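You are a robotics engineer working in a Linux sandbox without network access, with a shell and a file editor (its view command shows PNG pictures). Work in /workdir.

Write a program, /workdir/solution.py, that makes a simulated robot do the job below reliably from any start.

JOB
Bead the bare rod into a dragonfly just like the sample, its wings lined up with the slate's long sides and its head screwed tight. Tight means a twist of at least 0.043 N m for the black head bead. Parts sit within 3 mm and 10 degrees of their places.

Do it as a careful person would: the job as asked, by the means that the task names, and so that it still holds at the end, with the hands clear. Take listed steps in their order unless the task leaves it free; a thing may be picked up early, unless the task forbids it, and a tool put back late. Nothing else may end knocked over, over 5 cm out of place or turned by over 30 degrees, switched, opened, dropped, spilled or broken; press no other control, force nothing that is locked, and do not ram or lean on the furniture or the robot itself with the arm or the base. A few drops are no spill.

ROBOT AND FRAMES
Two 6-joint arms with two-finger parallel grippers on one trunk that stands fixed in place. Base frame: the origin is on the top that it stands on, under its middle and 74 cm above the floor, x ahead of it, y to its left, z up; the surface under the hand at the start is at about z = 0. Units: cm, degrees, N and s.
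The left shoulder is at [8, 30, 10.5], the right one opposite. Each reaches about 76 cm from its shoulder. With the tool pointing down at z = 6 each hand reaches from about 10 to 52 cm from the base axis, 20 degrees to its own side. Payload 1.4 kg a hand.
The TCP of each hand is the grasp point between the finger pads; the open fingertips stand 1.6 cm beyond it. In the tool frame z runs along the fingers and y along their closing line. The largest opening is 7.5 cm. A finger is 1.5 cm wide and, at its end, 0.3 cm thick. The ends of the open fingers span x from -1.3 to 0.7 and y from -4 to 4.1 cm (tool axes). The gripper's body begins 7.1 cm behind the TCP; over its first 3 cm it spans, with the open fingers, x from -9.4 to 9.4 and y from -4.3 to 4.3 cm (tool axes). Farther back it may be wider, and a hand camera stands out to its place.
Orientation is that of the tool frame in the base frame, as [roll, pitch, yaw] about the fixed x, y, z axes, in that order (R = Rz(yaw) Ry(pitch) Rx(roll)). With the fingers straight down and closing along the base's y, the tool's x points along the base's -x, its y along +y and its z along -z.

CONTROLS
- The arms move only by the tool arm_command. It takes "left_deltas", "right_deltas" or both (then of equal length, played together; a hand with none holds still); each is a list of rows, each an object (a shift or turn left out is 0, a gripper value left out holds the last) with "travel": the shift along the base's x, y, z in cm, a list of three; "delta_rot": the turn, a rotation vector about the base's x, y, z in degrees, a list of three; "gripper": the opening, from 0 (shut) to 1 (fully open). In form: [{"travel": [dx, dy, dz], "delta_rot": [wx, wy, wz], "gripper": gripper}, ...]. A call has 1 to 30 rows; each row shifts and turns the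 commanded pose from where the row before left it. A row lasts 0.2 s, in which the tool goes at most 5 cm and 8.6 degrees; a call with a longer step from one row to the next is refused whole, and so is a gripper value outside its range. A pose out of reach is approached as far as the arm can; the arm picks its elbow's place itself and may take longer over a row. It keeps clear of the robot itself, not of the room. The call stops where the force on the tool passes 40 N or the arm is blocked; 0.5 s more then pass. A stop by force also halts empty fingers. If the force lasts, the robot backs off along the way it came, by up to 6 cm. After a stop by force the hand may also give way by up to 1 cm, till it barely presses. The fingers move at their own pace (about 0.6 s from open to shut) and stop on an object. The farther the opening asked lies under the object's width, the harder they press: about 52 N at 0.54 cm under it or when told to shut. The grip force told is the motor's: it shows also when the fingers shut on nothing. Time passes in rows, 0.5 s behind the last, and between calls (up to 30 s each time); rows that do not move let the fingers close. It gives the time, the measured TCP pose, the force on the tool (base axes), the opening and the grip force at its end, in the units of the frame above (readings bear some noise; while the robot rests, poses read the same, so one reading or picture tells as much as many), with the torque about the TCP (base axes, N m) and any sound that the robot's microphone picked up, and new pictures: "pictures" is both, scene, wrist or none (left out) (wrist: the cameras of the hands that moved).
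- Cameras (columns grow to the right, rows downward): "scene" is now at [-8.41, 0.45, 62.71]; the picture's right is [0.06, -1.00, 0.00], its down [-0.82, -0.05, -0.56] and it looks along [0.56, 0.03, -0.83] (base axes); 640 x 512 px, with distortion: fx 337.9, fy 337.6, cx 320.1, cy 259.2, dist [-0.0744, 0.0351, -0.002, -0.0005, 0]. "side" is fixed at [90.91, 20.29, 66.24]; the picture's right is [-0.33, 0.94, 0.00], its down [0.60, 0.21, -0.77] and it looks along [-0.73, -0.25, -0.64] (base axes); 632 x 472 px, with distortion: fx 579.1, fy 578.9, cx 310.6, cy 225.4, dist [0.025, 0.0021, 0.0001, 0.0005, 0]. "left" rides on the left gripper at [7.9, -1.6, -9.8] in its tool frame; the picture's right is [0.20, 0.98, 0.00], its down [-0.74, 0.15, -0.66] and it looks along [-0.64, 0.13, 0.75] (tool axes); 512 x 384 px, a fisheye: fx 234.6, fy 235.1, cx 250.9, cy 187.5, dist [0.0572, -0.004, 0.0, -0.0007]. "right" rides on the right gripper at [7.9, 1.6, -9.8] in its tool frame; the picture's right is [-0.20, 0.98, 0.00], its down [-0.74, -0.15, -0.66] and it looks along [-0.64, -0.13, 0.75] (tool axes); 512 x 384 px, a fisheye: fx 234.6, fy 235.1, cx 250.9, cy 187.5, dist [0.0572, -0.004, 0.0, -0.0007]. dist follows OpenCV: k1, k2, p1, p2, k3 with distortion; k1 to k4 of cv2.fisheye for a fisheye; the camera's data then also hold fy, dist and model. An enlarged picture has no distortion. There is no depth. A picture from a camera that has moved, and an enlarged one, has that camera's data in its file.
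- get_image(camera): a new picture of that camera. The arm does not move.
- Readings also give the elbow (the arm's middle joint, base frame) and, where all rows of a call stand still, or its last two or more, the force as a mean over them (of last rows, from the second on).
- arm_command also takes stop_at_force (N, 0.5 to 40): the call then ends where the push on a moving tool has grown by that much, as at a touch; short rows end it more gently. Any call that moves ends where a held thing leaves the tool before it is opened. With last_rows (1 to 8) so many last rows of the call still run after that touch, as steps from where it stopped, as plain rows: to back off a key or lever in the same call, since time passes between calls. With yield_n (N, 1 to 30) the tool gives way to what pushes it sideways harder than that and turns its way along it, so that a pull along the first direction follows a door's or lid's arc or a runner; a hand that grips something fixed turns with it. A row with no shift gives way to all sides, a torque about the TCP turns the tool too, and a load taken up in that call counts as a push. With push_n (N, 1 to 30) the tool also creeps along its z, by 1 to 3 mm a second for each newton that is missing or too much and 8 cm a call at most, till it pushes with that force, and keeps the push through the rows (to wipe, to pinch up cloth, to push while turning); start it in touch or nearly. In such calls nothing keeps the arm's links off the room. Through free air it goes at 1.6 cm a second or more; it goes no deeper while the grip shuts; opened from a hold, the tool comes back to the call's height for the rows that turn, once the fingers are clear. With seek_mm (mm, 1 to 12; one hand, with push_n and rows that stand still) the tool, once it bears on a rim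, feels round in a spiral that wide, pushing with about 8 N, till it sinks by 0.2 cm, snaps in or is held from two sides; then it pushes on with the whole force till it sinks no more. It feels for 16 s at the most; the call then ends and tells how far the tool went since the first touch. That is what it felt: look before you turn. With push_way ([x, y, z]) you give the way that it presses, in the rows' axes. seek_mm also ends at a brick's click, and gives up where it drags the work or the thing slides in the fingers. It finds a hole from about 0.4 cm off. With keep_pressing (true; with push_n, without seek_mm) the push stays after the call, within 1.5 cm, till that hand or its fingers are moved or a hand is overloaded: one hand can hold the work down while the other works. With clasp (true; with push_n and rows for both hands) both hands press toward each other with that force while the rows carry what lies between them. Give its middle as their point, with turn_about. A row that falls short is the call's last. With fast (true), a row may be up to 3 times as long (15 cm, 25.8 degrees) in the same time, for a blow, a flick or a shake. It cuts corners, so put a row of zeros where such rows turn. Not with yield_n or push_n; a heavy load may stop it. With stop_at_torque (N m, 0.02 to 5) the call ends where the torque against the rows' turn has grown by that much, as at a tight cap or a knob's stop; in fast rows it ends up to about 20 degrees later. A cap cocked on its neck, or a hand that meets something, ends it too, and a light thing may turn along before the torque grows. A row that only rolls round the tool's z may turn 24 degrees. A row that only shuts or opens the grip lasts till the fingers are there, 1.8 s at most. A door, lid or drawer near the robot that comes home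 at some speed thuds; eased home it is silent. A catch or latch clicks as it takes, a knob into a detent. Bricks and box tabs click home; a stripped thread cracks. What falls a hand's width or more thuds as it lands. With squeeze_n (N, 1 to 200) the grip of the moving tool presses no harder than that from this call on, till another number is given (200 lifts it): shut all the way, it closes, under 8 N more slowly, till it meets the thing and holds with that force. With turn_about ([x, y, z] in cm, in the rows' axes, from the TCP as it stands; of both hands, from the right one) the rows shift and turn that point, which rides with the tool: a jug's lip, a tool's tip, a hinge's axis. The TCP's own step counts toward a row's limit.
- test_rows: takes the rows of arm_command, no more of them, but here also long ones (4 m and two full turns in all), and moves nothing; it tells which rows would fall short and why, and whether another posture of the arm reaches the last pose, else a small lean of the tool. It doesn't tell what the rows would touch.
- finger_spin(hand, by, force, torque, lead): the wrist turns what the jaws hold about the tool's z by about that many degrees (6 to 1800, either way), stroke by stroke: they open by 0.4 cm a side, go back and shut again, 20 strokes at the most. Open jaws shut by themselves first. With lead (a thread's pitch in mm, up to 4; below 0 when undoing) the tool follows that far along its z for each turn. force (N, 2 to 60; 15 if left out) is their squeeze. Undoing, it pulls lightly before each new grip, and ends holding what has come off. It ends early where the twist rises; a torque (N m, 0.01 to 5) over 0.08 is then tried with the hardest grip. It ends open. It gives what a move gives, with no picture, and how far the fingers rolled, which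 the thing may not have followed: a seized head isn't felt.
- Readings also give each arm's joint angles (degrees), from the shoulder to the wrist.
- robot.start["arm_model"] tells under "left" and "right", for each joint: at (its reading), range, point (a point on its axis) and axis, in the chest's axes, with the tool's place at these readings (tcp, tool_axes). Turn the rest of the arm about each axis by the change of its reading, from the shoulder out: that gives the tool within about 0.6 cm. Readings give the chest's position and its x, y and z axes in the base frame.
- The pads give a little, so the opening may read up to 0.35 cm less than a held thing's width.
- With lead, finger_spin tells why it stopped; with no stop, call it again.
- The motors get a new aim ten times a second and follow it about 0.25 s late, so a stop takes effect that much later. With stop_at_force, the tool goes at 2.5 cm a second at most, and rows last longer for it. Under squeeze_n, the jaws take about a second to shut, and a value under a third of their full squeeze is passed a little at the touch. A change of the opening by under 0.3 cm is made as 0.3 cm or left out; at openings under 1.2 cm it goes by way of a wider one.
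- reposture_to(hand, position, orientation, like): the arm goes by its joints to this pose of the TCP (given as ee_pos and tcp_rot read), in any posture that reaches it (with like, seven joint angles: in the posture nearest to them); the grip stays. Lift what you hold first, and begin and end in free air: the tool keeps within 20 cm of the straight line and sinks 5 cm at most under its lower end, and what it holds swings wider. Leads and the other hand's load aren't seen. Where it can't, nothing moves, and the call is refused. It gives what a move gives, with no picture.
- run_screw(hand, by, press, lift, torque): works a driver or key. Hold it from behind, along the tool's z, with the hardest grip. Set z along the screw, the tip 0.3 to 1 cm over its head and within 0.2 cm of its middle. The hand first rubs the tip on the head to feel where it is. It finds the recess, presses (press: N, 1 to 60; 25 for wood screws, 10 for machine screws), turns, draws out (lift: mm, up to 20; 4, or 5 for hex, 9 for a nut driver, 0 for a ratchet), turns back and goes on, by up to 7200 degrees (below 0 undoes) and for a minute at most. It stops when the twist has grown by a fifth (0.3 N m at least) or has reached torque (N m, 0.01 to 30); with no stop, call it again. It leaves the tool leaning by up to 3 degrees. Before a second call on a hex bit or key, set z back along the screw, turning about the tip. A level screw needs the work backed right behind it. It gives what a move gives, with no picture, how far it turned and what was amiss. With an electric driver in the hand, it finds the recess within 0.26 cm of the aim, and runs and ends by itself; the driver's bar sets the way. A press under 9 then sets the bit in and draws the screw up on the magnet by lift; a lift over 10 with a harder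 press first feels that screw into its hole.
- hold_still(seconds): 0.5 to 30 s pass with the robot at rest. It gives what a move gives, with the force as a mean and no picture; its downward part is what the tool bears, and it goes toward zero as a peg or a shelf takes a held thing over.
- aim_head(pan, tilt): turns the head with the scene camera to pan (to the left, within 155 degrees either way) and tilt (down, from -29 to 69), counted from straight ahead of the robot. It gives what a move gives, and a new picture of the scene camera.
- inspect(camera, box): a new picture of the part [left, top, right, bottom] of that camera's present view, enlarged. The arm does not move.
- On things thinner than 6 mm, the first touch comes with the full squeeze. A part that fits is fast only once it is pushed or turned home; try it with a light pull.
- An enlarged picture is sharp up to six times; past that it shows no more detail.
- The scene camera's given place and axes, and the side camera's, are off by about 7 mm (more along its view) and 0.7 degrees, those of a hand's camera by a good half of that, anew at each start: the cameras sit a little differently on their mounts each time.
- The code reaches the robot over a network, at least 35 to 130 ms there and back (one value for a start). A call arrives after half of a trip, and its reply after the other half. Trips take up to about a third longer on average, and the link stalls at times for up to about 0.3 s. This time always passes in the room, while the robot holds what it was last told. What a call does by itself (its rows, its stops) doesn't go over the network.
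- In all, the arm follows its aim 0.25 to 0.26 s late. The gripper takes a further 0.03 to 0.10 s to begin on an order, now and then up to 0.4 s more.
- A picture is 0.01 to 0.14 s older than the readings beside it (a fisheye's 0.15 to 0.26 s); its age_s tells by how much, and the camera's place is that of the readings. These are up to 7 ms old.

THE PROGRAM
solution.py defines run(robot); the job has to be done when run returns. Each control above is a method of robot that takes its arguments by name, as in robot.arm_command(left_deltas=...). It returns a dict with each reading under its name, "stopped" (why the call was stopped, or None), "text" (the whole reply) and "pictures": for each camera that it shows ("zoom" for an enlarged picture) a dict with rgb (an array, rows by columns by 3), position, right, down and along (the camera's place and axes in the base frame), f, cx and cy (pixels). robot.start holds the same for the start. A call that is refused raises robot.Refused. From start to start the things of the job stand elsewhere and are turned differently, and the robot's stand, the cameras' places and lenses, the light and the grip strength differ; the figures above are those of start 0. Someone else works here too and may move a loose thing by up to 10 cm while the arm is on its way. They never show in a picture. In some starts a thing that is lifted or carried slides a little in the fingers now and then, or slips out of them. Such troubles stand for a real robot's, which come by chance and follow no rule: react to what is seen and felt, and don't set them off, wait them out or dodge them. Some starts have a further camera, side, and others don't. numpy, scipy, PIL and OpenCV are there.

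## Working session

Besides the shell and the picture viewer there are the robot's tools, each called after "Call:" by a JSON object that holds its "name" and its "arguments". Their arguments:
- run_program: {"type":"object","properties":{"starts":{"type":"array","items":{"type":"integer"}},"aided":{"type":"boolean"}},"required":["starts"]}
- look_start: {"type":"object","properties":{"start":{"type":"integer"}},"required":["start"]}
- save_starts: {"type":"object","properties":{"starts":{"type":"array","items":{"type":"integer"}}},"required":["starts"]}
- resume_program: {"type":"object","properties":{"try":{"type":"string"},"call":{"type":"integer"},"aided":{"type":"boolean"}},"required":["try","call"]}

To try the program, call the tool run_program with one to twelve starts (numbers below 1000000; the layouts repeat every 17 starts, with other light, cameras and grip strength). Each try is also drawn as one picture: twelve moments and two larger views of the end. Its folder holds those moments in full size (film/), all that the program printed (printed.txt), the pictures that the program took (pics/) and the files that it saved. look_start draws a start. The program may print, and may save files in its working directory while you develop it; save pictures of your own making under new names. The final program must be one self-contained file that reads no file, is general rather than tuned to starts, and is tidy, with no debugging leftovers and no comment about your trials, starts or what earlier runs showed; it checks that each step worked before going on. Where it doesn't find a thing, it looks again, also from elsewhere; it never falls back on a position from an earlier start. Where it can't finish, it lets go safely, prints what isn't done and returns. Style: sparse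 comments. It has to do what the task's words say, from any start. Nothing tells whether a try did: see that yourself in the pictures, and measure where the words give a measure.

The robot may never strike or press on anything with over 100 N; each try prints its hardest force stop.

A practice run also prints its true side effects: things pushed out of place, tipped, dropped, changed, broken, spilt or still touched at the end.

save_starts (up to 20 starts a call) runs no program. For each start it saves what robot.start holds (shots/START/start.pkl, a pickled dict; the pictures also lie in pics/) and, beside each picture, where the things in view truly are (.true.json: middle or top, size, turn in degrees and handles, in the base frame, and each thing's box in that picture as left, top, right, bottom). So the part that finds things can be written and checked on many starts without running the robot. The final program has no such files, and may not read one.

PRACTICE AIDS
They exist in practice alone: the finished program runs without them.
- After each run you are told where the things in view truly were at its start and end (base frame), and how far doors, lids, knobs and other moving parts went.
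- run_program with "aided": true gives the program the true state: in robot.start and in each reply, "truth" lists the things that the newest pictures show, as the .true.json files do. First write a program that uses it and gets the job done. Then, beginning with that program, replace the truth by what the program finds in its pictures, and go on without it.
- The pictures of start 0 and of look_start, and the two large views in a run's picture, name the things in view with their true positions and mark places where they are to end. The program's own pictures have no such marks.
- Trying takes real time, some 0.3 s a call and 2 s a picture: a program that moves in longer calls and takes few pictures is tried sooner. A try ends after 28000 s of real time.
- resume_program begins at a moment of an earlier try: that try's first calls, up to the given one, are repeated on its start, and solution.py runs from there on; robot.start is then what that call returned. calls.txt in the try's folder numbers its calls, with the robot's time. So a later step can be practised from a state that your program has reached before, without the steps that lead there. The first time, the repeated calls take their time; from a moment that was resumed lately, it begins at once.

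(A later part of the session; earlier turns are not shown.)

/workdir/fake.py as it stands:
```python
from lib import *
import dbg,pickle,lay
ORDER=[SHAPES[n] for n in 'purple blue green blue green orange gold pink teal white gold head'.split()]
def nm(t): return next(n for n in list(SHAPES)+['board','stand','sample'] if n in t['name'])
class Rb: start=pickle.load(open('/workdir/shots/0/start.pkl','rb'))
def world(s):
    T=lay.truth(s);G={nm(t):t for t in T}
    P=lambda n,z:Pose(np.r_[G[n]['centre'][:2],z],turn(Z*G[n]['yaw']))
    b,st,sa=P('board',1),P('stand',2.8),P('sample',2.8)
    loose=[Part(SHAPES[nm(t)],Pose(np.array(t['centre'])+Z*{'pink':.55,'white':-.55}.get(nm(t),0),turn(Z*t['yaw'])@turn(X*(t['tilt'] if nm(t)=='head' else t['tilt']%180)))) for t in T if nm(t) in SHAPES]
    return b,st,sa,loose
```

```bash
cd /workdir && cat src/g_grasp.py
```

```text
# ---------------------------------------------------------------- picking parts up and setting them down

GRIP_POINT = np.array([0.25, 0, 1.28])
TILTS = (-32, -22, -10, 0, 12, 22, 28, 35, 40, 44, 47, 50)
SQUEEZE = 12


@dataclass
class Grasp:
    cost: float
    arm: Arm
    part: Part
    pose: Pose
    opening: float
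    hover: np.ndarray


def aimed(place, azimuth, tilt, point=GRIP_POINT):
    """The tool's pose that has its point at that place."""
    R = attitude(azimuth, tilt)
    return Pose(place - R @ point, R)


def hover_over(arm, pose):
    outward = np.interp(arm.distance_of(pose.p), [22, 40], [1.5, -1.5])
    return pose.shifted(3.5 * Z + outward * heading(arm.bearing_of(pose.p)))


def lowest_point(part):
    return min(part.pose.out(solid.points)[:, 2].min() for solid in (part.shape, *part.shape.blades))


def lowest_finger(pose, opening):
    balls = finger_balls(opening)
    return np.min(pose.out(balls[:, :3])[:, 2] - balls[:, 3])


def way_up(shape, R):
    """A part's axes in the tool's frame; a plain bead may as well count as upside down."""
    if shape is HEAD or shape.blades or R[:, 2] @ attitude(0, 10)[2] > 0:
        return R
    return R * [1, -1, -1]


def handling_cost(arm, shape, R, slate, grace=0):
    """How awkward a part is that has these axes in the tool's frame. Under 6 it can be threaded as it is."""
    x, y, z = up = way_up(shape, R)[:, 2]
    tilt, askew = np.degrees(np.arctan2(-x, -z)), np.degrees(np.arcsin(min(1, abs(y))))
    least = np.interp(arm.distance_of(slate.p), [40, 49, 58], [27, 37, 49])  # what the wrist needs over the rod
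    if askew < 10 + grace and least - grace < tilt < 58 + grace:
        swing = abs(wrap(bearing(slate.R[:, 0]) - arm.bearing_of(slate.p), 180)) if shape.blades else 0
        return ((tilt - max(38, least + 5)) / 13) ** 2 + min(2.5, (swing / 35) ** 2)
    return 7 + min(angle(up, attitude(0, t)[2]) for t in (-30, -10, 10, 30, 48)) / 8


def plan_grasps(bench, arm, part, attitudes):
    shape, axis, plans = part.shape, part.pose.R[:, 2], []
    bottom = part.pose.out(shape.points)[:, 2].min()
    variants = [(1.7, 0, 0), (0.8, 0, 1.5)]  # spare opening, how far above the middle to grip, and the cost
    if off_edge(bench.board, part.pose.p) < 1.6 and not shape.blades:
        variants.append((1.7, 0.5 * (part.pose.p[2] - bottom), 3))
    for R in attitudes:
        askew, slope = abs(angle(R[:, 1], axis) - 90), abs(angle(R[:, 1], Z) - 90)
        askew = min(askew, 90 - askew if shape.height > shape.radius else 90)
        if askew > slope + 21 or (shape.blades and abs(R[:, 1] @ part.pose.R[:, 0]) > 0.2):
            continue
        cost = slope / 4 + askew / 5 + (wrap(bearing(-R[:, 0] + R[:, 2]) - arm.bearing_of(part.pose.p)) / 50) ** 2
        cost += handling_cost(arm, shape, R.T @ part.pose.R, bench.stand) + 6 * max(0, R[2, 0] + 0.4)
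        cost += (arm.bearing_of(part.pose.p) / 60) ** 2 + 12 * bool(shape.blades) * abs(R[:, 1] @ part.pose.R[:, 0])
        for spare, lift, extra in variants if slope < 5 else [(1.0, 0, 0)]:
            pose, opening = Pose(part.pose.p - R @ GRIP_POINT, R), 2 * shape.radius + spare
            rise = bottom + (0.28 if slope < 5 else 0.05) - lowest_finger(pose, opening)
            plans.append((cost + extra, pose.shifted(Z * max(lift, rise)), opening))
    if not plans:
        return []
    costs, poses, openings = map(np.array, zip(*plans))
    q, ok = arm.solve([*poses, *(hover_over(arm, pose) for pose in poses)])
    q, floors, things, grasps = q.reshape(2, -1, 6), bench.floors(), bench.things(part), []
    if not floor_under(bench.board, part.pose.p):
        things.append(Part(BOARD, bench.board))
    for opening in set(openings[ok.reshape(2, -1).all(0)]):
        chosen = np.flatnonzero(ok.reshape(2, -1).all(0) & (openings == opening))
        middles, radii = body(arm, q[:, chosen].reshape(-1, 6), opening)
        to_floor, to_things = ((distance_to(some, middles) - radii).reshape(2, len(chosen), -1).min(0)
                               for some in (floors, things))
        lever = norm(middles[0] - poses[chosen[0]].out(CORNER), axis=1)
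        spare = np.minimum(to_things / np.interp(lever, [1, 20], [0.25, 1.3]),
                           np.where((lever < 4) & (to_floor > -0.05), 9, to_floor / 0.7)).min(1)
        total = costs[chosen] + 4 * np.maximum(0, 2 - spare) ** 2
        total += 0.1 * np.maximum(0, 8 - arm.slack(q[0, chosen])) ** 2
        grasps += [Grasp(cost, arm, part, poses[k], opening, q[1, k])
                   for cost, k, s in zip(total, chosen, spare) if s > -0.3]
    return grasps


def choose_grasp(bench, part):
    """The easiest grasp; one with the jaws aslant only where no level one reaches."""
    line = bearing(part.pose.R[:, 0 if part.shape.blades else 2])
    grasps = []
    for arm in bench.arms:
        ways = [way for way in line + np.arange(0, 360, 10) if abs(wrap(way - arm.bearing_of(part.pose.p))) < 110]
        grasps += plan_grasps(bench, arm, part, [attitude(way, tilt) for way in ways for tilt in TILTS])
    for arm in bench.arms:
        if 60 < arm.distance_of(part.pose.p) < 78 and all(grasp.cost > 9 for grasp in grasps):
            rolled = [attitude(arm.bearing_of(part.pose.p) + swing, tilt, side * roll) for swing in range(-30, 31, 10)
                      for tilt in range(47, 63, 3) for roll in (10, 20, 30) for side in (1, -1)]
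            grasps += plan_grasps(bench, arm, part, rolled)
    return min(grasps, key=lambda grasp: grasp.cost + bench.whim * bench.rng.normal(), default=None)


def examine(arm, part):
    """The part's pose as the hovering hand sees it."""
    shape = part.shape
    view = arm.look(part.pose.p, 3)
    pose, score = locate_loose(view, shape, part.pose, 3, 1.2)
    if score > 0.15:
        close = arm.look(pose.p)
        if shape.blades:
            pose, score = locate_loose(close, shape, Pose(pose.p, part.pose.R), 0.5, 1)
            pose, _ = wing_direction(view, shape, pose, np.arange(-40, 41.))
        else:
            fits = {rival: identify(close, rival, Pose(pose.p, part.pose.R), 0.5, 0.7, 5) for rival in rivals(shape)}
            pose, score = fits[shape]
            score *= score > max(fit[1] for fit in fits.values()) - 0.1
    if score < 0.3 or pose.p[2] > part.pose.p[2] + 2.5:
        raise Setback(f'the hand does not see the {full_name(shape)} in the expected place')
    return pose


def close_in(arm, shape, thing, wanted):
    """Brings the jaws round a thing, to the tool pose wanted about its middle. Gives its pose as last seen."""
    def look():
        view = arm.look(thing.p)
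        hidden = arm.cover(arm.tool.into(thing.p), view.pose.p)
        if shape.colour == 'pale':
            seen, score = locate_by_post(view, shape, first, 0.6, 0.15)
            if score < 0.27:
                seen, score = locate(view, shape, first, 0.35, 0.03, 2, hidden)
        else:
            seen, score = locate(view, shape, thing, 0.8, 0.3, 3, hidden)
        place = seen.p if score > 0.25 else thing.p
        return Pose(place, thing.R), arm.tool.out(CORNER) - wanted.out(CORNER) - place

    first = thing
    height = np.interp(arm.distance_of(thing.p), [55, 65], [0.9, 1.5])  # a stretched arm is less steady
    for attempt in range(8):
        goal = arm.raised(wanted.shifted(thing.p), height)
        if norm(goal.p - arm.tool.p) > 1.3:
            arm.glide(goal.shifted(0.3 * Z))
        arm.settle(goal, 0.22 * height, height - 0.55, 2)
        thing, miss = look()
        if norm(miss - miss[2] * arm.rise()) < 0.27 + 0.03 * attempt:
            arm.sink_to(wanted.shifted(thing.p).out(CORNER)[2])
            thing, miss = look()
            if norm((miss @ arm.tool.R) * [1, 0.5, 1]) < 0.36 + 0.04 * attempt:
                return thing
            arm.sink(-height)
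    raise Setback(f'the fingers could not be brought round the {full_name(shape)}')


def pick(bench, grasp):
    """Takes the part. False where a close look shows it lying otherwise than thought."""
    arm, part, shape = grasp.arm, grasp.part, grasp.part.shape
    bench.travel(arm, grasp.hover, grasp.opening)
    thing, plain = examine(arm, part), not (shape is HEAD or shape.blades)
    if plain and thing.R[:, 2] @ part.pose.R[:, 2] < 0:
        thing = Pose(thing.p, thing.R * [1, -1, -1])
    if max(angle(thing.R.T, part.pose.R.T)[[0, 2] if shape.blades else [2]]) > 20:
        part.pose = at_rest(Pose(part.pose.p, thing.R))
        if not shape.blades:
            part.pose = part.pose.shifted(Z * (floor_under(bench.board, part.pose.p) - lowest_point(part)))
        return False
    if plain and part.surveyed and max(angle(part.pose.R[:, 2], Z), angle(thing.R[:, 2], Z)) < 9:
        local = arm.tool.inverse() @ thing
        arm.learn(thing, part.pose)
        thing = arm.tool @ local
    thing, wanted = at_rest(thing), grasp.pose.shifted(-part.pose.p)
    if shape.blades:
        wanted = wanted.turned(turn(Z * wrap(bearing(thing.R[:, 0]) - bearing(part.pose.R[:, 0]))), 0 * Z)
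    thing = close_in(arm, shape, thing, wanted)
    held = arm.tool.inverse() @ thing
    arm.grip(0, SQUEEZE)
    bench.parts.remove(part)
    arm.load = Part(shape, Pose(held.p * [1, 0, 1], way_up(shape, held.R)))
    above = hover_over(arm, arm.tool)
    arm.glide(arm.raised(arm.tool, 1.5) if arm.distance_of(thing.p) > 58 else arm.tool.shifted(1.5 * Z), 0.7)
    arm.glide(above)
    look_at_load(arm)
    return True


def look_at_load(arm):
    """Checks that the part is still held, and whether it has slid or turned."""
    shape = arm.load.shape
    if arm.width < 0.6:
        arm.load = None
        raise Setback(f'the fingers have lost the {full_name(shape)}')
    guess = arm.tool @ arm.load.pose
    view = arm.look(guess.p, 4.5 if shape.blades else 6)
    hidden = arm.cover(arm.load.pose.p, view.pose.p)
    if shape.blades:
        starts = [guess @ Pose(0 * Z, turn(Z * yaw)) for yaw in np.arange(-24, 25, 1.5)]
        fits = [refine(view, shape.whole, start, start, 0.05, 2, hidden, 0.12) for start in starts]
        seen, score = max(fits, key=lambda fit: fit[1] - abs(arm.tool.into(fit[0].p)[1]) / 2)
        seen = guess @ Pose(0 * Z, turn(Z * bearing(guess.R.T @ seen.R[:, 0])))
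    else:
        seen, score = locate(view, shape, guess, 0.8, 0.2, 6, hidden)
        seen.R = seen.R if angle(seen.R[:, 2], guess.R[:, 2]) > 12 else guess.R
    if score > 0.25:
        held = arm.tool.inverse() @ seen
        arm.load.pose = Pose(np.clip(held.p, [-9, -0.1, -9], [9, 0.1, 9]), held.R)


def free_spots(bench, arm, shape):
    spots = np.dstack(np.meshgrid(np.arange(14, 60, 2.), np.arange(-30, 31, 2.), 0)).reshape(-1, 3)
    spots[:, 2] = floor_under(bench.board, spots)
    room = np.minimum(distance_to(bench.things(), spots + Z), off_edge(bench.board, spots))
    wanted = 7 if shape.blades else 4.5
    cost = 3 * np.maximum(0, wanted - room) + np.abs(arm.distance_of(spots) - 33) / 5 + np.abs(spots[:, 1]) / 15
    return spots[np.argsort(cost + bench.rng.random(len(cost)))[:8]]


def set_down(bench, arm):
    """Puts the load on a free spot near by, as upright as the hand can turn it."""
    load, plans = arm.load, []
    for rank, spot in enumerate(free_spots(bench, arm, load.shape)):
        for swing in range(-90, 91, 30):
            for tilt in TILTS:
                R = attitude(arm.bearing_of(spot) + swing, tilt)
                pose = Pose(spot - R @ load.pose.p, R)
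                low = min(lowest_point(Part(load.shape, pose @ load.pose)), lowest_finger(pose, arm.width))
                cost = angle(R @ load.pose.R[:, 2], Z) / 4 + (swing / 50) ** 2 + rank / 5
                plans.append((cost, pose.shifted(Z * (spot[2] - low))))
    costs, poses = zip(*plans)
    q, ok = arm.solve([*poses, *(pose.shifted(3 * Z) for pose in poses)])
    ok &= (clearance(arm, q, 4, bench.things(), load) > 1.5) & (clearance(arm, q, 4, bench.floors()) > -0.01)
    costs = np.where(ok.reshape(2, -1).all(0), costs, np.inf)
    best = costs.argmin()
    if not np.isfinite(costs[best]):
        raise Setback(f'there is no free spot for the {full_name(load.shape)}')
    bench.travel(arm, q[len(poses) + best])
    look_at_load(arm)
    arm.glide(poses[best].shifted(0.7 * Z), 0.8)
    touch_down(arm, 2.5)
    arm.sink(-0.1)
    pose = poses[best] @ load.pose
    if angle(pose.R[:, 2], Z) < 35:
        pose = pose.turned(turn_between(pose.R[:, 2], Z), pose.p)
    bench.parts.append(Part(load.shape, at_rest(pose), surveyed=False))
    let_go(arm)


def touch_down(arm, depth):
    """Lowers the hand by the shoulder, in small steps, until something bears it."""
    top, boost = arm.tool.p[2], 0
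    while top - arm.tool.p[2] < depth and boost < 0.5:
        before = arm.tool.p[2]
        arm.sink(0.4, boost)
        boost += 0.3 * (before - arm.tool.p[2] < 0.15)
    return boost > 0.5


def let_go(arm):
    arm.load = None
    arm.grip(arm.width + 1.6, SQUEEZE)
    arm.glide(arm.tool.shifted(3.5 * Z))
```

```bash
cd /workdir && cat src/g_slide.py src/h_thread.py; cat runs/034_start114/printed.txt | head -40; cat ed.py
```

```text
# ---------------------------------------------------------------- sliding far parts into reach


@dataclass
class Slide:
    cost: float
    arm: Arm
    part: Part
    pose: Pose
    shift: np.ndarray


def is_far(bench, part):
    if min(arm.distance_of(part.pose.p) for arm in bench.arms) < 66.5:
        return False
    grasp = choose_grasp(bench, part)
    return not grasp or grasp.cost > 7 or abs(grasp.pose.R[2, 1]) > 0.1


def remoteness(bench, places):
    """How far each place is from the nearest arm that has no stand in its way."""
    distances = []
    for arm in bench.arms:
        line = np.linspace(arm.chain.base, places + 6 * Z, 30)
        distances.append(arm.distance_of(places) + np.maximum(0, 7 - distance_to(bench.stands(), line).min(0)))
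    return np.min(distances, 0)


def touches(arm, part):
    """How the rolled hand's lower finger can push the part with its edge or drag it under its back.

    Gives the tool's pose, the way, the run-up and a cost."""
    floor = lowest_point(part)
    for swing, side, tilt, roll in product(range(-44, 45, 4), (1, -1), (52, 58, 64, 67, 70), (65, 75, 90)):
        R = attitude(arm.bearing_of(part.pose.p) + swing, tilt, side * roll)
        way, edge = heading(bearing(R[:, 0])), CORNER + [0, -side * FULL_OPENING / 2, -1.3]
        pose = Pose(part.pose.p - (part.shape.radius + 1.2) * way - R @ edge, R)
        yield pose.shifted(Z * (floor - lowest_finger(pose, FULL_OPENING))), way, 1.2, abs(R[2, 0]) + (tilt - 52) / 12
        pose = Pose(part.pose.p + Z * (part.pose.p[2] - floor) - R @ [-0.3, -side * (FULL_OPENING / 2 + 0.5), 0.7], R)
        for way in map(heading, range(80, 281, 6)):
            hook = way @ R @ unit([0, -3 * side, 1])
            if hook > 0:
                yield pose.shifted(-0.4 * way), way, 0, 4 - 8 * hook + (tilt - 52) / 4


def plan_slides(bench, arm, part):
    poses, ways, run_ups, extras = map(np.array, zip(*touches(arm, part)))
    things, slides, worst, alive = bench.things(part), [], np.zeros(len(poses)), np.arange(len(poses))
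    least = min(distance_to(things, part.pose.p), off_edge(bench.board, part.pose.p), part.shape.radius + 1.2) - 0.2
    for length in np.arange(0, 14, 1.5):
        q, ok = arm.solve([poses[k].shifted(length * ways[k]) for k in alive])
        places = part.pose.p + np.maximum(0, length - run_ups[alive, None]) * ways[alive]
        middles, radii = body(arm, q, FULL_OPENING)
        room, slack = clearance(arm, q, FULL_OPENING, things), np.maximum(arm.slack(q), 1)
        ok &= np.all(distance_to(bench.floors(), middles) - radii > np.where(radii > 1.2, 0.9, -0.15), 1) & (room > 1.5)
        ok &= (np.minimum(distance_to(things, places), off_edge(bench.board, places)) > least) & (slack > 4)
        worst[alive] = np.maximum(worst[alive], 2 * np.maximum(0, 3 - room) + 20 / slack)
        gains = remoteness(bench, part.pose.p) - np.maximum(62, remoteness(bench, places))
        costs, useful = length / 20 + (worst + extras)[alive] - gains, ok & (gains > 2)
        slides += [Slide(cost, arm, part, poses[k], length * ways[k]) for cost, k in zip(costs[useful], alive[useful])]
        alive = alive[ok]
        if not len(alive):
            break
    return slides


def choose_slide(bench, part):
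    slides = [slide for arm in bench.arms for slide in plan_slides(bench, arm, part)]
    return min(slides, key=lambda slide: slide.cost, default=None)


def slide_closer(bench, slide):
    arm = slide.arm
    bench.travel(arm, arm.nearest(slide.pose.shifted(4 * Z)), FULL_OPENING)
    pose = slide.pose.shifted(examine(arm, slide.part).p - slide.part.pose.p)
    arm.settle(arm.raised(pose, 2.5), 0.3, 0.8, 3)
    for boost in (0, 0.3, 0.7, 1.1, 1.5):
        height = (arm.tool.out(CORNER) - pose.out(CORNER))[2]
        if height > -0.1:
            arm.sink(height + 0.2, boost)
    path, _ = arm.solve([arm.tool.shifted(share * slide.shift - Z) for share in np.linspace(0, 1, 10)], arm.q)
    arm.follow(path, 0.5)
    arm.sink(-2.5)
    arm.glide(arm.raised(arm.tool, 2.5))


def gather(bench):
    """Slides the parts closer that are too far off for the jaws."""
    for _ in range(5):
        far = [part for part in bench.parts if part.shape in bench.order[bench.done:] and is_far(bench, part)]
        slide = next(filter(None, (choose_slide(bench, part) for part in far)), None)
        if not slide:
            return
        slide_closer(bench, slide)
        bench.survey()
# ---------------------------------------------------------------- threading


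def clutter(bench, arm, poses):
    """From 0 to 1 for each pose of the tool: how nearly the sample stands behind the rod for its camera."""
    sights = unit(np.array([bench.stand.p - pose.out(arm.mount.p) for pose in poses]) * [1, 1, 0])
    apart = bench.sample.p - bench.stand.p
    return np.interp(np.abs(np.cross(sights, apart)[:, 2]), [2.5, 4, 8], [1, 0.2, 0]) * (sights @ apart > 0)


def watch(bench, arm, way=None, other=None):
    """Brings the arm's camera level with the rod's tip, looking about that way."""
    tip = bench.stand.p + Z * ROD_LENGTH
    way = arm.bearing_of(tip) + 14 * arm.side if way is None else way
    poses = [Pose(tip - distance * heading(azimuth) + 2.5 * Z, attitude(azimuth, tilt))
             for azimuth in way + arm.side * (np.array([0, -10, 10, -20, 20, -30, -45]) - 14 * bench.whim)
             for tilt in (45, 52, 37, 60, 70) for distance in (14, 17, 12)]
    q, ok = arm.solve(poses)
    room = np.where(ok, clearance(arm, q, FULL_OPENING, bench.floors() + bench.things()), -9)
    if room.max() < 1.5:
        raise Setback(f'the {arm.name} hand has no place to watch the rod from')
    merits = np.minimum(room, 3) - 9 * (room < 1.5) - clutter(bench, arm, poses) - np.arange(len(poses)) / 100
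    if other:
        merits += np.minimum(clearance(arm, q, FULL_OPENING, [], None, other), 4.5) / 4
    best = merits.argmax()
    if norm(arm.tool.p - poses[best].p) > 1.5 or not arm.watching:
        bench.travel(arm, q[best], FULL_OPENING)
        arm.watching = True


def free_rod(bench):
    return rod_shape(np.clip(ROD_LENGTH - sum(shape.height for shape in bench.order[:bench.done]), THREAD_LENGTH, 3.5))


def find_tip(bench, arm):
    """Where little of the rod is bare, the top bead leads to it."""
    rod, tip = free_rod(bench), bench.tip(arm)
    shape, guess, depth_spread = rod, Pose(tip, np.eye(3)), 0.3
    if rod.height < 3:
        beads = [part for part in bench.stack(arm)[:bench.done] if not part.shape.blades]
        bead = max(beads[-2:], key=lambda part: part.shape.radius)
        shape, guess, depth_spread = bead.shape, bead.pose, 0.7
    seen, score = locate(arm.look(tip - Z, 3), shape, guess, 3, depth_spread, 4)
    if score > 0.45 and shape is rod:
        ray = unit(arm.lens.pose.into(seen.p))
        arm.learn(seen, guess.shifted(-arm.rod_offset), depth_weight=0)
        camera = arm.tool @ arm.mount
        seen.p = camera.out(ray * norm(guess.p - camera.p))
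    if score > 0.3:
        arm.rod_offset += seen.p - guess.p
    return score > 0.3


def mouth_of(load):
    return load.pose.out([0, 0, -load.shape.height / 2])


def over_rod(bench, arm, yaw, gap):
    """The tool's pose that holds the load upright, turned to yaw, that far over the tip."""
    return Pose(bench.tip(arm) + Z * (gap + arm.load.shape.height / 2), turn(Z * yaw)) @ arm.load.pose.inverse()


def choose_yaw(bench, arm):
    """How to turn the load over the rod, and the posture for it; None where the arm can't."""
    shape, yaws = arm.load.shape, np.arange(0, 360, 2.)
    poses = [over_rod(bench, arm, yaw, gap) for gap in (0.8, 3) for yaw in yaws]
    q, ok = arm.chain.solve(poses, tolerance=0.9)
    (low, high), ok = q.reshape(2, -1, 6), ok[:len(yaws)]
    swings = wrap(np.array([bearing(pose.R[:, 2]) for pose in poses[:len(yaws)]]) - arm.bearing_of(bench.stand.p))
    costs = np.abs(swings - 12 * (1 if shape is HEAD else arm.side)) / 10 + 2 * clutter(bench, arm, poses[:len(yaws)])
    if shape.blades:
        costs += np.abs(wrap(yaws - bearing(bench.stand.R[:, 0]), 180))
    room = clearance(arm, high, 4, bench.things())
    best = (costs + 20 * np.maximum(0, 2 - room) + 3 * np.maximum(0, 2 - arm.slack(low)) + 1000 * ~ok).argmin()
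    if not ok[best] or room[best] < 0.8:
        return None
    return yaws[best], arm.nearest(poses[len(yaws) + best], mouth_of(arm.load))


def look_at_tip(bench, seer, shape):
    return seer.look(bench.tip(seer) + 0.5 * Z, 4 if shape.blades else 5 if seer.load else 6)


def see_load(arm, seer, view, shift=0):
    """The arm's load in the seer's view, or None."""
    shape, guess = arm.load.shape, (arm.tool @ arm.load.pose).shifted(seer.rod_offset - arm.rod_offset + shift)
    spreads = (0.5, 0.15, 3) if seer is arm else (1.4, 1.2, (3, 8, 3)) if shape.blades else (1.4, 0.15, 5)
    seen, score = locate(view, shape.whole, guess, *spreads, arm.cover(arm.load.pose.p, view.pose.p))
    return Part(shape, seen) if score > 0.22 else None


def measure_gap(bench, arm):
    """From the rod's tip to the mouth of the load, as both hands' cameras see it; None where they don't."""
    rod, load, axes, offsets = free_rod(bench), arm.load, [], []
    for seer in (arm, bench.other(arm)):
        view = look_at_tip(bench, seer, load.shape)
        tip, score = locate(view, rod, Pose(bench.tip(seer), np.eye(3)), min(1, rod.height / 1.5), 0.3, 4)
        if score < 0.25:
            return None
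        shift = (tip.p - bench.tip(seer)) * (seer is not arm)
        seen = None if seer is arm and load.shape.blades else see_load(arm, seer, view, shift)
        if seer is arm and not (seen and abs(arm.tool.into(seen.pose.p)[1]) < 0.2):
            seen = Part(load.shape, arm.tool @ load.pose)
        if not seen:
            return None
        seer.rod_offset += shift
        sight = tip.p - view.pose.p
        across = unit(np.cross(sight, Z))
        for axis in [across] if seer is arm else [across, unit(np.cross(across, sight))]:
            axes.append(axis)
            offsets.append(axis @ unit(mouth_of(seen) - view.pose.p) * norm(sight))
    gap = np.linalg.solve(axes, offsets)
    note_lean(arm, seen.pose, tip.R[:, 2] if rod.height > 1.5 else Z, sight)
    arm.rod_offset += arm.tool.out(mouth_of(load)) - gap - bench.tip(arm)
    return gap


def note_lean(arm, seen, upright, sight):
    """Where the load is seen to have turned about the jaws' line, its pose in the hand follows."""
    believed, sight = (arm.tool @ arm.load.pose).R[:, 2], unit(sight)
    share = sight @ arm.tool.R[:, 1]
    lean = sight @ (turn_of(turn_between(upright, seen.R[:, 2])) - turn_of(turn_between(Z, believed)))
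    if abs(lean) > 5 and abs(share) > 0.5:
        arm.load.pose = arm.load.pose.turned(turn(Y * 0.7 * lean / share), arm.load.pose.p)


def slide_on(bench, arm, gap):
    """Lowers the load over the tip, and tells whether the other hand sees it well down."""
    watcher = bench.other(arm)
    depth, demands = (0.35, (0.12, 0)) if arm.load.shape is HEAD else (0.8, (0.45, 0.45))
    for boost, enough in zip((0, 0.2), demands):
        arm.sink(gap + depth, boost)
        seen = see_load(arm, watcher, look_at_tip(bench, watcher, arm.load.shape))
        gap = (mouth_of(seen) - bench.tip(watcher) if seen else arm.tool.out(mouth_of(arm.load)) - bench.tip(arm))[2]
        if gap < -enough:
            return True
    arm.sink(gap - 1)
    return False


def thread(bench, arm, yaw, posture):
    """Sets the load on the rod's tip."""
    watcher = bench.other(arm)
    way = bearing(arm.chain.pose(posture).R[:, 2]) + (72 if arm.load.shape.blades else 58) * arm.side
    if clearance(arm, posture, arm.width, [], arm.load, (watcher, watcher.q))[0] < 3:
        watch(bench, watcher, way, (arm, posture))
    bench.travel(arm, posture)
    watch(bench, watcher, way, (arm, posture))
    if np.abs(arm.q - posture).max() > 5:
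        bench.travel(arm, posture, make_way=False)
    gap, blind = None, 0
    for attempt in range(14):
        if gap is None:
            look_at_load(arm)
            blind += 1
            if blind > 5 or not find_tip(bench, watcher):
                break
            find_tip(bench, arm)
            arm.glide(over_rod(bench, arm, yaw, 1.2))
        gap = measure_gap(bench, arm)
        if gap is None:
            yaw += 3 * blind * (-1) ** blind
            continue
        mouth = mouth_of(arm.load)
        slant = arm.rise(mouth)
        if norm((gap - slant * (gap[2] + 0.15))[:2]) > 0.12 + 0.008 * attempt or gap[2] > 1:
            arm.settle(arm.raised(over_rod(bench, arm, yaw, -0.15), 0.75, mouth), 0.09, 0.25, 4, mouth)
        elif slide_on(bench, arm, gap[2]):
            return
        else:
            gap = None
    raise Setback(f'the {full_name(arm.load.shape)} could not be lined up with the rod')


def shows_threaded(bench, arm):
    part = bench.stack(arm)[bench.done]
    view = arm.look(part.pose.p, 4 if part.shape.blades else 5)
    if part.shape.blades:
        part.pose, _ = wing_direction(view, part.shape, part.pose)
    seen, score = locate(view, part.shape.whole, part.pose, 1.2, 0.5, 3)
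    height = part.pose.p[2] + 0.4 * (part.shape is HEAD)
    return score > (0.25 if part.shape.blades else 0.4) and abs(seen.p[2] - height) < 0.6


def is_threaded(bench, arm):
    """Whether the next part is seen in its place on the rod, by that hand or else by the other."""
    for seer in (arm, bench.other(arm)):
        if not seer.watching:
            watch(bench, seer)
        if shows_threaded(bench, seer):
            return True
    return False
Setback: the right arm was held up: stopped in row 3 (right hand): the force on the tool passed its limit at 40 N (the readings are from after the stop); the commanded pose is now the measured one.
Setback: the left arm was held up: out of reach.
Setback: the left arm was held up: out of reach.
Setback: the left arm was held up: out of reach.
Setback: the left arm was held up: out of reach.
Setback: the left arm was held up: out of reach.
The dragonfly is finished.
def sub(f,*pairs):
    f='/workdir/'+f;s=open(f).read()
    for a,b in zip(pairs[::2],pairs[1::2]):
        assert s.count(a)==1,(f,s.count(a),a);s=s.replace(a,b)
    open(f,'w').write(s)
def fn(f,name,new):
    """replace a function or method"""
    import ast
    f='/workdir/'+f;s=open(f).read();L=s.split('\n')
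    n=[x for x in ast.walk(ast.parse(s)) if isinstance(x,(ast.FunctionDef,ast.ClassDef)) and x.name==name];assert len(n)==1,name
    L[n[0].lineno-1:n[0].end_lineno]=new.strip('\n').split('\n') if new else []
    import re
    open(f,'w').write(re.sub(r'\n{4,}','\n\n\n','\n'.join(L)))
```

```bash
cd /workdir && grep -rhoa ".\{120\}out of reach.\{200\}" runs/03[0-4]_*/printed.txt | sort | uniq | head -12; grep -rhoa ".\{0,200\}would meet.\{0,200\}" runs/0[23]*_*/*.txt | head -5; ls runs/034_start114; sed -n 1,5p runs/034_start114/calls.txt; cat t61.py | head -40; cat t20.py
```

```text
90 [-1.8] right hand would fall short: row 8 (row 8: the arm would meet the robot's body; short by 1.4 cm and 2.0 degrees; no clear posture reaches the last pose from here; it does with the tool turned by [-21.
92 [-2.41] right hand would fall short: row 8 (row 8: the arm would meet the robot's body; short by 2.8 cm and 5.0 degrees; no clear posture reaches the last pose from here; it does with the tool turned by [-22.
94 [-3.48] right hand would fall short: row 8 (row 8: the arm would meet the robot's body; short by 4.0 cm and 7.0 degrees; no clear posture reaches the last pose from here; it does with the tool turned by [-23.
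96 [-4.55] right hand would fall short: row 8 (row 8: the arm would meet the robot's body; short by 5.3 cm and 9.0 degrees; no clear posture reaches the last pose from here; it does with the tool turned by [-23.
98 [-5.62] right hand would fall short: row 8 (row 8: the arm would meet the robot's body; short by 6.3 cm and 10.0 degrees; no clear posture reaches the last pose from here; it does with the tool turned by [-24
calls.txt
film
film.png
pics
printed.txt
solution.py
1 0.2 s inspect
2 0.4 s inspect
3 0.6 s inspect
4 0.8 s inspect
5 4.9 s arm_command
from fake import *
import glob,re,ast
np.set_printoptions(linewidth=250,suppress=True,precision=1)
B=Bench(Rb);L,R=B.arms
def name(i):return 'finger' if i<36 else f'hand{HAND_BALLS[i-36][:3]}' if i<36+len(HAND_BALLS) else 'cam' if i==36+len(HAND_BALLS) else f'link{i-37-len(HAND_BALLS)}'
def pair(ql,qr,wl=4,wr=4):
    a,ra=body(L,ql,wl);b,rb=body(R,qr,wr);d=cdist(a[0],b[0])-ra[:,None]-rb
    o=np.dstack(np.unravel_index(np.argsort(d.ravel())[:3],d.shape))[0]
    return ' | '.join(f'{d[i,j]:.1f} L {name(i)} R {name(j)}' for i,j in o)
if __name__=='__main__':
  for f in sorted(glob.glob('runs/*/log.txt')):
    for l in open(f):
        if ' REACH ' in l:
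            m=re.search(r"\] (\[\[.*?\]\])",l);why=re.search(r'\((.*?)\)',l)
            if not m:continue
            q=np.array(ast.literal_eval(m[1]))
            if q.shape!=(2,7):continue
            print(f[5:16],l.split()[0],l.split()[2],why[1][:90] if why else '',pair(*q[:,Chain.USED]) if 'other arm' in l else '')
  B.board,B.stand,B.sample,B.parts=world(12);B.order=ORDER;B.done=12;B.parts=[p for p in B.parts if p.shape not in ORDER];R.width=0
  m,p=plan_hold(B,R);qr=R.nearest(p);t,az=widest_stroke(B,L,qr);mid=B.stack()[-1].pose.p
  print(qr,t,az)
  for a in az[::2]:print(round(a),pair(L.nearest(aimed(mid,a,t)),qr,4,0));print('   ',pair(L.nearest(aimed(mid,a,t)),qr+[0,4,-3,-9,0,0],4,0))
from fake import *
import time,sys
B=Bench(Rb)
for s in map(int,sys.argv[1:]):
    B.board,B.stand,B.sample,B.parts=world(s);B.order=ORDER;B.done=12;B.parts=[p for p in B.parts if p.shape not in ORDER]
    for a in B.arms:
        a.q=a.chain.solve([Pose(a.chain.base + [16, 3 * a.side, 18], attitude(10 * a.side, 50))])[0][0];a.width=0
    for a in B.arms:
        t0=time.time();t,az=widest_stroke(B,a,B.other(a).q);o=B.other(a)
        m,p=plan_hold(B,o)
        print(s,a.name,t,az[[0,-1]].round() if len(az) else None,'hold',round(m,2),end=' ')
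        if p:
            t,az=widest_stroke(B,a,o.nearest(p));print(B.stand.into(p.out(CORNER))[:2].round(1),B.stand.into(p.out(CORNER)+2*heading(o.bearing_of(B.stand.p)))[:2].round(1),'az',round(bearing(p.R[:,2])),'tilt',round(angle(p.R[:,2],-Z)),'q',o.nearest(p).round(),t,az[[0,-1]].round() if len(az) else None,f'{time.time()-t0:.1f}s')
        else:print()
```

```bash
cd /workdir && grep -ha " REACH " runs/*/log.txt | cut -c1-420 | tail -8; python t61.py 2>&1 | cut -c1-260 | tail -40; grep -n aim_head runs/034_start114/calls.txt; tail -2 runs/034_start114/calls.txt
```

```text
705#418 REACH ['left hand out of reach, approached as far as the arm can: row 1 (row 1: the arm would meet the other arm; short by 0.4 cm and 1.0 degrees)'] [[54.0, 10.4, 0.0, 85.0, 58.2, 137.8, 50.1], [22.5, 4.5, 0.0, 85.9, 63.1, 48.5, -53.6]] [[54.0, 13.0, 85.0, 58.0, 138.0, 50.0], [54.0, 13.0, 85.0, 58.0, 138.0, 50.0], [54.0, 13.0, 85.0, 58.0, 138.0, 50.0], [54.0, 11.0, 85.0, 58.0, 138.0, 50.0]]
808#486 REACH ["left hand out of reach, approached as far as the arm can: row 8 (row 8: the arm would meet the robot's body; short by 0.6 cm and 1.0 degrees)"] [[0.6, -49.1, 0.0, 136.3, 53.5, 77.2, -14.8], [-7.7, -52.9, 0.0, 114.3, 67.7, 93.5, 1.0]] [[-12.0, -50.0, 117.0, 66.0, 85.0, -3.0], [-11.0, -50.0, 119.0, 64.0, 84.0, -4.0], [-9.0, -50.0, 122.0, 62.0, 83.0, -6.0], [-7.0, -50.0, 125.0, 60.0, 81.0, -9.0], [-5.0, 
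822#502 REACH ["left hand out of reach, approached as far as the arm can: row 8 (row 8: the arm would meet the robot's body; short by 2.0 cm and 5.0 degrees)"] [[0.9, -50.5, 0.0, 136.7, 52.6, 77.6, -14.1], [-7.7, -52.8, 0.0, 114.3, 67.8, 93.6, 1.0]] [[-11.0, -50.0, 118.0, 64.0, 86.0, -3.0], [-9.0, -50.0, 120.0, 63.0, 85.0, -4.0], [-7.0, -50.0, 124.0, 60.0, 84.0, -6.0], [-5.0, -50.0, 127.0, 58.0, 82.0, -8.0], [-3.0, -
834#518 REACH ["left hand out of reach, approached as far as the arm can: row 9 (row 9: the arm would meet the robot's body; short by 1.8 cm and 5.0 degrees)"] [[-1.4, -47.8, 0.0, 137.0, 52.9, 73.4, -19.9], [-7.7, -52.8, 0.0, 114.3, 67.8, 93.6, 1.0]] [[-12.0, -50.0, 117.0, 65.0, 85.0, -4.0], [-11.0, -50.0, 120.0, 64.0, 84.0, -5.0], [-9.0, -50.0, 123.0, 62.0, 82.0, -8.0], [-7.0, -50.0, 126.0, 60.0, 80.0, -10.0], [-6.0
1992#1020 REACH ["right hand out of reach, approached as far as the arm can: row 2 (row 2: the arm would meet the robot's body; short by 2.3 cm and 3.0 degrees)"] [[-11.6, -51.6, 0.0, 114.7, 67.3, 88.0, -0.6], [-6.1, -60.3, 0.0, 133.8, 60.7, 95.7, 2.4]] [[-6.0, -57.0, 120.0, 64.0, 96.0, 2.0], [-6.0, -58.0, 125.0, 63.0, 95.0, 2.0], [-7.0, -56.0, 121.0, 65.0, 94.0, 1.0], [-8.0, -53.0, 116.0, 68.0, 94.0, 1.0], [-8.0, -5
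130#77 REACH ["right hand out of reach, approached as far as the arm can: row 2 (row 2: the arm would meet the robot's body; short by 0.8 cm and 2.0 degrees)"] [[-9.5, -51.7, 0.0, 113.9, 65.9, 89.5, 0.1], [3.8, -59.0, 0.0, 134.9, 64.2, 115.4, 18.6]] [[-5.0, -54.0, 123.0, 64.0, 99.0, 7.0], [-0.0, -56.0, 128.0, 63.0, 107.0, 13.0], [0.0, -51.0, 125.0, 61.0, 106.0, 15.0], [1.0, -45.0, 120.0, 57.0, 104.0, 19.0], [2.0, -39
207#107 REACH ['left hand out of reach, approached as far as the arm can: row 21 (row 21: the arm is stretched; short by 1.0 cm and 2.0 degrees)'] [[24.8, 55.5, 0.0, 19.2, 32.9, 98.8, -75.9], [-52.0, -50.4, 0.0, 119.8, 67.7, 52.0, -28.3]] [[7.0, -52.0, 114.0, 65.0, 101.0, 9.0], [8.0, -49.0, 111.0, 64.0, 101.0, 6.0], [9.0, -44.0, 107.0, 62.0, 101.0, 2.0], [10.0, -38.0, 103.0, 60.0, 101.0, -3.0], [10.0, -33.0, 98.0, 58
485#310 REACH ['right hand out of reach, approached as far as the arm can: row 11 (row 11: the arm would meet the other arm; short by 0.6 cm and 0.0 degrees)'] [[38.8, 13.1, 0.0, 71.3, 55.0, 100.4, 11.1], [55.7, 7.4, 0.0, 117.2, 17.6, 111.6, 29.0]] [[35.0, -8.0, 103.0, 42.0, 77.0, -9.0], [37.0, -8.0, 105.0, 41.0, 81.0, -5.0], [41.0, -7.0, 107.0, 38.0, 86.0, 1.0], [44.0, -7.0, 110.0, 36.0, 92.0, 7.0], [47.0, -6.0, 112
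017_start12 831#699 ['left row 21: the arm would meet the other arm; short by 0.6 cm and 0.0 degrees 4.5 L hand[-7.5  2.2 -7.5] R finger | 4.6 L hand[-7.5  2.2 -7.5] R finger | 4.8 L hand[-7.5  2.2 -7.5] R finger
028_start44 705#418 ['left row 1: the arm would meet the other arm; short by 0.4 cm and 1.0 degrees 5.6 L hand[-4.4 -2.2 -7.5] R finger | 5.6 L hand[-1.3 -2.2 -7.5] R finger | 5.9 L hand[-1.3 -2.2 -7.5] R finger
028_start45 808#486 ["left row 8: the arm would meet the robot's body; short by 0.6 cm and 1.0 degrees 
028_start45 822#502 ["left row 8: the arm would meet the robot's body; short by 2.0 cm and 5.0 degrees 
028_start45 834#518 ["left row 9: the arm would meet the robot's body; short by 1.8 cm and 5.0 degrees 
028_start45 1992#1020 ["right row 2: the arm would meet the robot's body; short by 2.3 cm and 3.0 degrees 
030_start16 130#77 ["right row 2: the arm would meet the robot's body; short by 0.8 cm and 2.0 degrees 
030_start36 207#107 ['left row 21: the arm is stretched; short by 1.0 cm and 2.0 degrees 
033_start55 485#310 ['right row 11: the arm would meet the other arm; short by 0.6 cm and 0.0 degrees 5.4 L cam R hand[ -8.    0.  -16.6] | 6.5 L cam R hand[ -4.4   0.  -14.5] | 6.8 L cam R hand[-7.5  2.2 -7.5]
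[ 52.   10.4 125.1   2.5 115.8  70.8] 35 [ -1.1  -6.1 -11.1 -16.1 -21.1 -26.1 -31.1 -36.1 -41.1 -46.1 -51.1 -56.1 -61.1 -66.1 -71.1 -76.1 -81.1 -86.1]
-1 4.4 L cam R hand[ -4.4   0.  -20.5] | 4.5 L cam R hand[ -4.4   0.  -17.5] | 5.2 L finger R hand[-7.5  2.2 -7.5]
    2.4 L finger R hand[-7.5  2.2 -7.5] | 2.4 L finger R hand[-7.5  2.2 -7.5] | 2.6 L finger R hand[-7.5  2.2 -7.5]
-11 5.0 L finger R hand[-7.5  2.2 -7.5] | 5.1 L finger R hand[-7.5  2.2 -7.5] | 5.1 L finger R hand[-7.5  2.2 -7.5]
    2.3 L finger R hand[-7.5  2.2 -7.5] | 2.3 L finger R hand[-7.5  2.2 -7.5] | 2.5 L finger R hand[-7.5  2.2 -7.5]
-21 5.0 L finger R hand[-7.5  2.2 -7.5] | 5.0 L finger R hand[-7.5  2.2 -7.5] | 5.1 L finger R hand[-7.5  2.2 -7.5]
    2.2 L finger R hand[-7.5  2.2 -7.5] | 2.3 L finger R hand[-7.5  2.2 -7.5] | 2.4 L finger R hand[-7.5  2.2 -7.5]
-31 4.9 L finger R hand[-7.5  2.2 -7.5] | 5.0 L finger R hand[-7.5  2.2 -7.5] | 5.1 L finger R hand[-7.5  2.2 -7.5]
    2.2 L finger R hand[-7.5  2.2 -7.5] | 2.4 L finger R hand[-7.5  2.2 -7.5] | 2.4 L finger R hand[-7.5  2.2 -7.5]
-41 5.0 L finger R hand[-7.5  2.2 -7.5] | 5.1 L finger R hand[-7.5  2.2 -7.5] | 5.1 L finger R hand[-7.5  2.2 -7.5]
    2.3 L finger R hand[-7.5  2.2 -7.5] | 2.4 L finger R hand[-7.5  2.2 -7.5] | 2.5 L finger R hand[-7.5  2.2 -7.5]
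-51 5.1 L finger R hand[-7.5  2.2 -7.5] | 5.1 L finger R hand[-7.5  2.2 -7.5] | 5.2 L finger R hand[-7.5  2.2 -7.5]
    2.4 L finger R hand[-7.5  2.2 -7.5] | 2.5 L finger R hand[-7.5  2.2 -7.5] | 2.5 L finger R hand[-7.5  2.2 -7.5]
-61 5.2 L finger R hand[-7.5  2.2 -7.5] | 5.3 L finger R hand[-7.5  2.2 -7.5] | 5.3 L finger R hand[-7.5  2.2 -7.5]
    2.6 L finger R hand[-7.5  2.2 -7.5] | 2.6 L finger R hand[-7.5  2.2 -7.5] | 2.7 L finger R hand[-7.5  2.2 -7.5]
-71 5.4 L finger R hand[-7.5  2.2 -7.5] | 5.5 L finger R hand[-7.5  2.2 -7.5] | 5.6 L finger R hand[-7.5  2.2 -7.5]
    2.7 L finger R hand[-7.5  2.2 -7.5] | 2.8 L finger R hand[-7.5  2.2 -7.5] | 3.0 L finger R hand[-7.5  2.2 -7.5]
-81 5.5 L finger R hand[-7.5  2.2 -7.5] | 5.7 L finger R hand[-7.5  2.2 -7.5] | 5.8 L finger R hand[-7.5  2.2 -7.5]
    2.9 L finger R hand[-7.5  2.2 -7.5] | 3.1 L finger R hand[-7.5  2.2 -7.5] | 3.2 L finger R hand[-7.5  2.2 -7.5]
7:7 10.0 s aim_head
73:73 106.5 s aim_head
226:226 350.9 s aim_head
549:549 921.5 s aim_head
728:728 1394.3 s aim_head
770:770 1474.8 s aim_head
809:809 1548.0 s aim_head
868 1673.6 s arm_command
869 1673.7 s inspect
```

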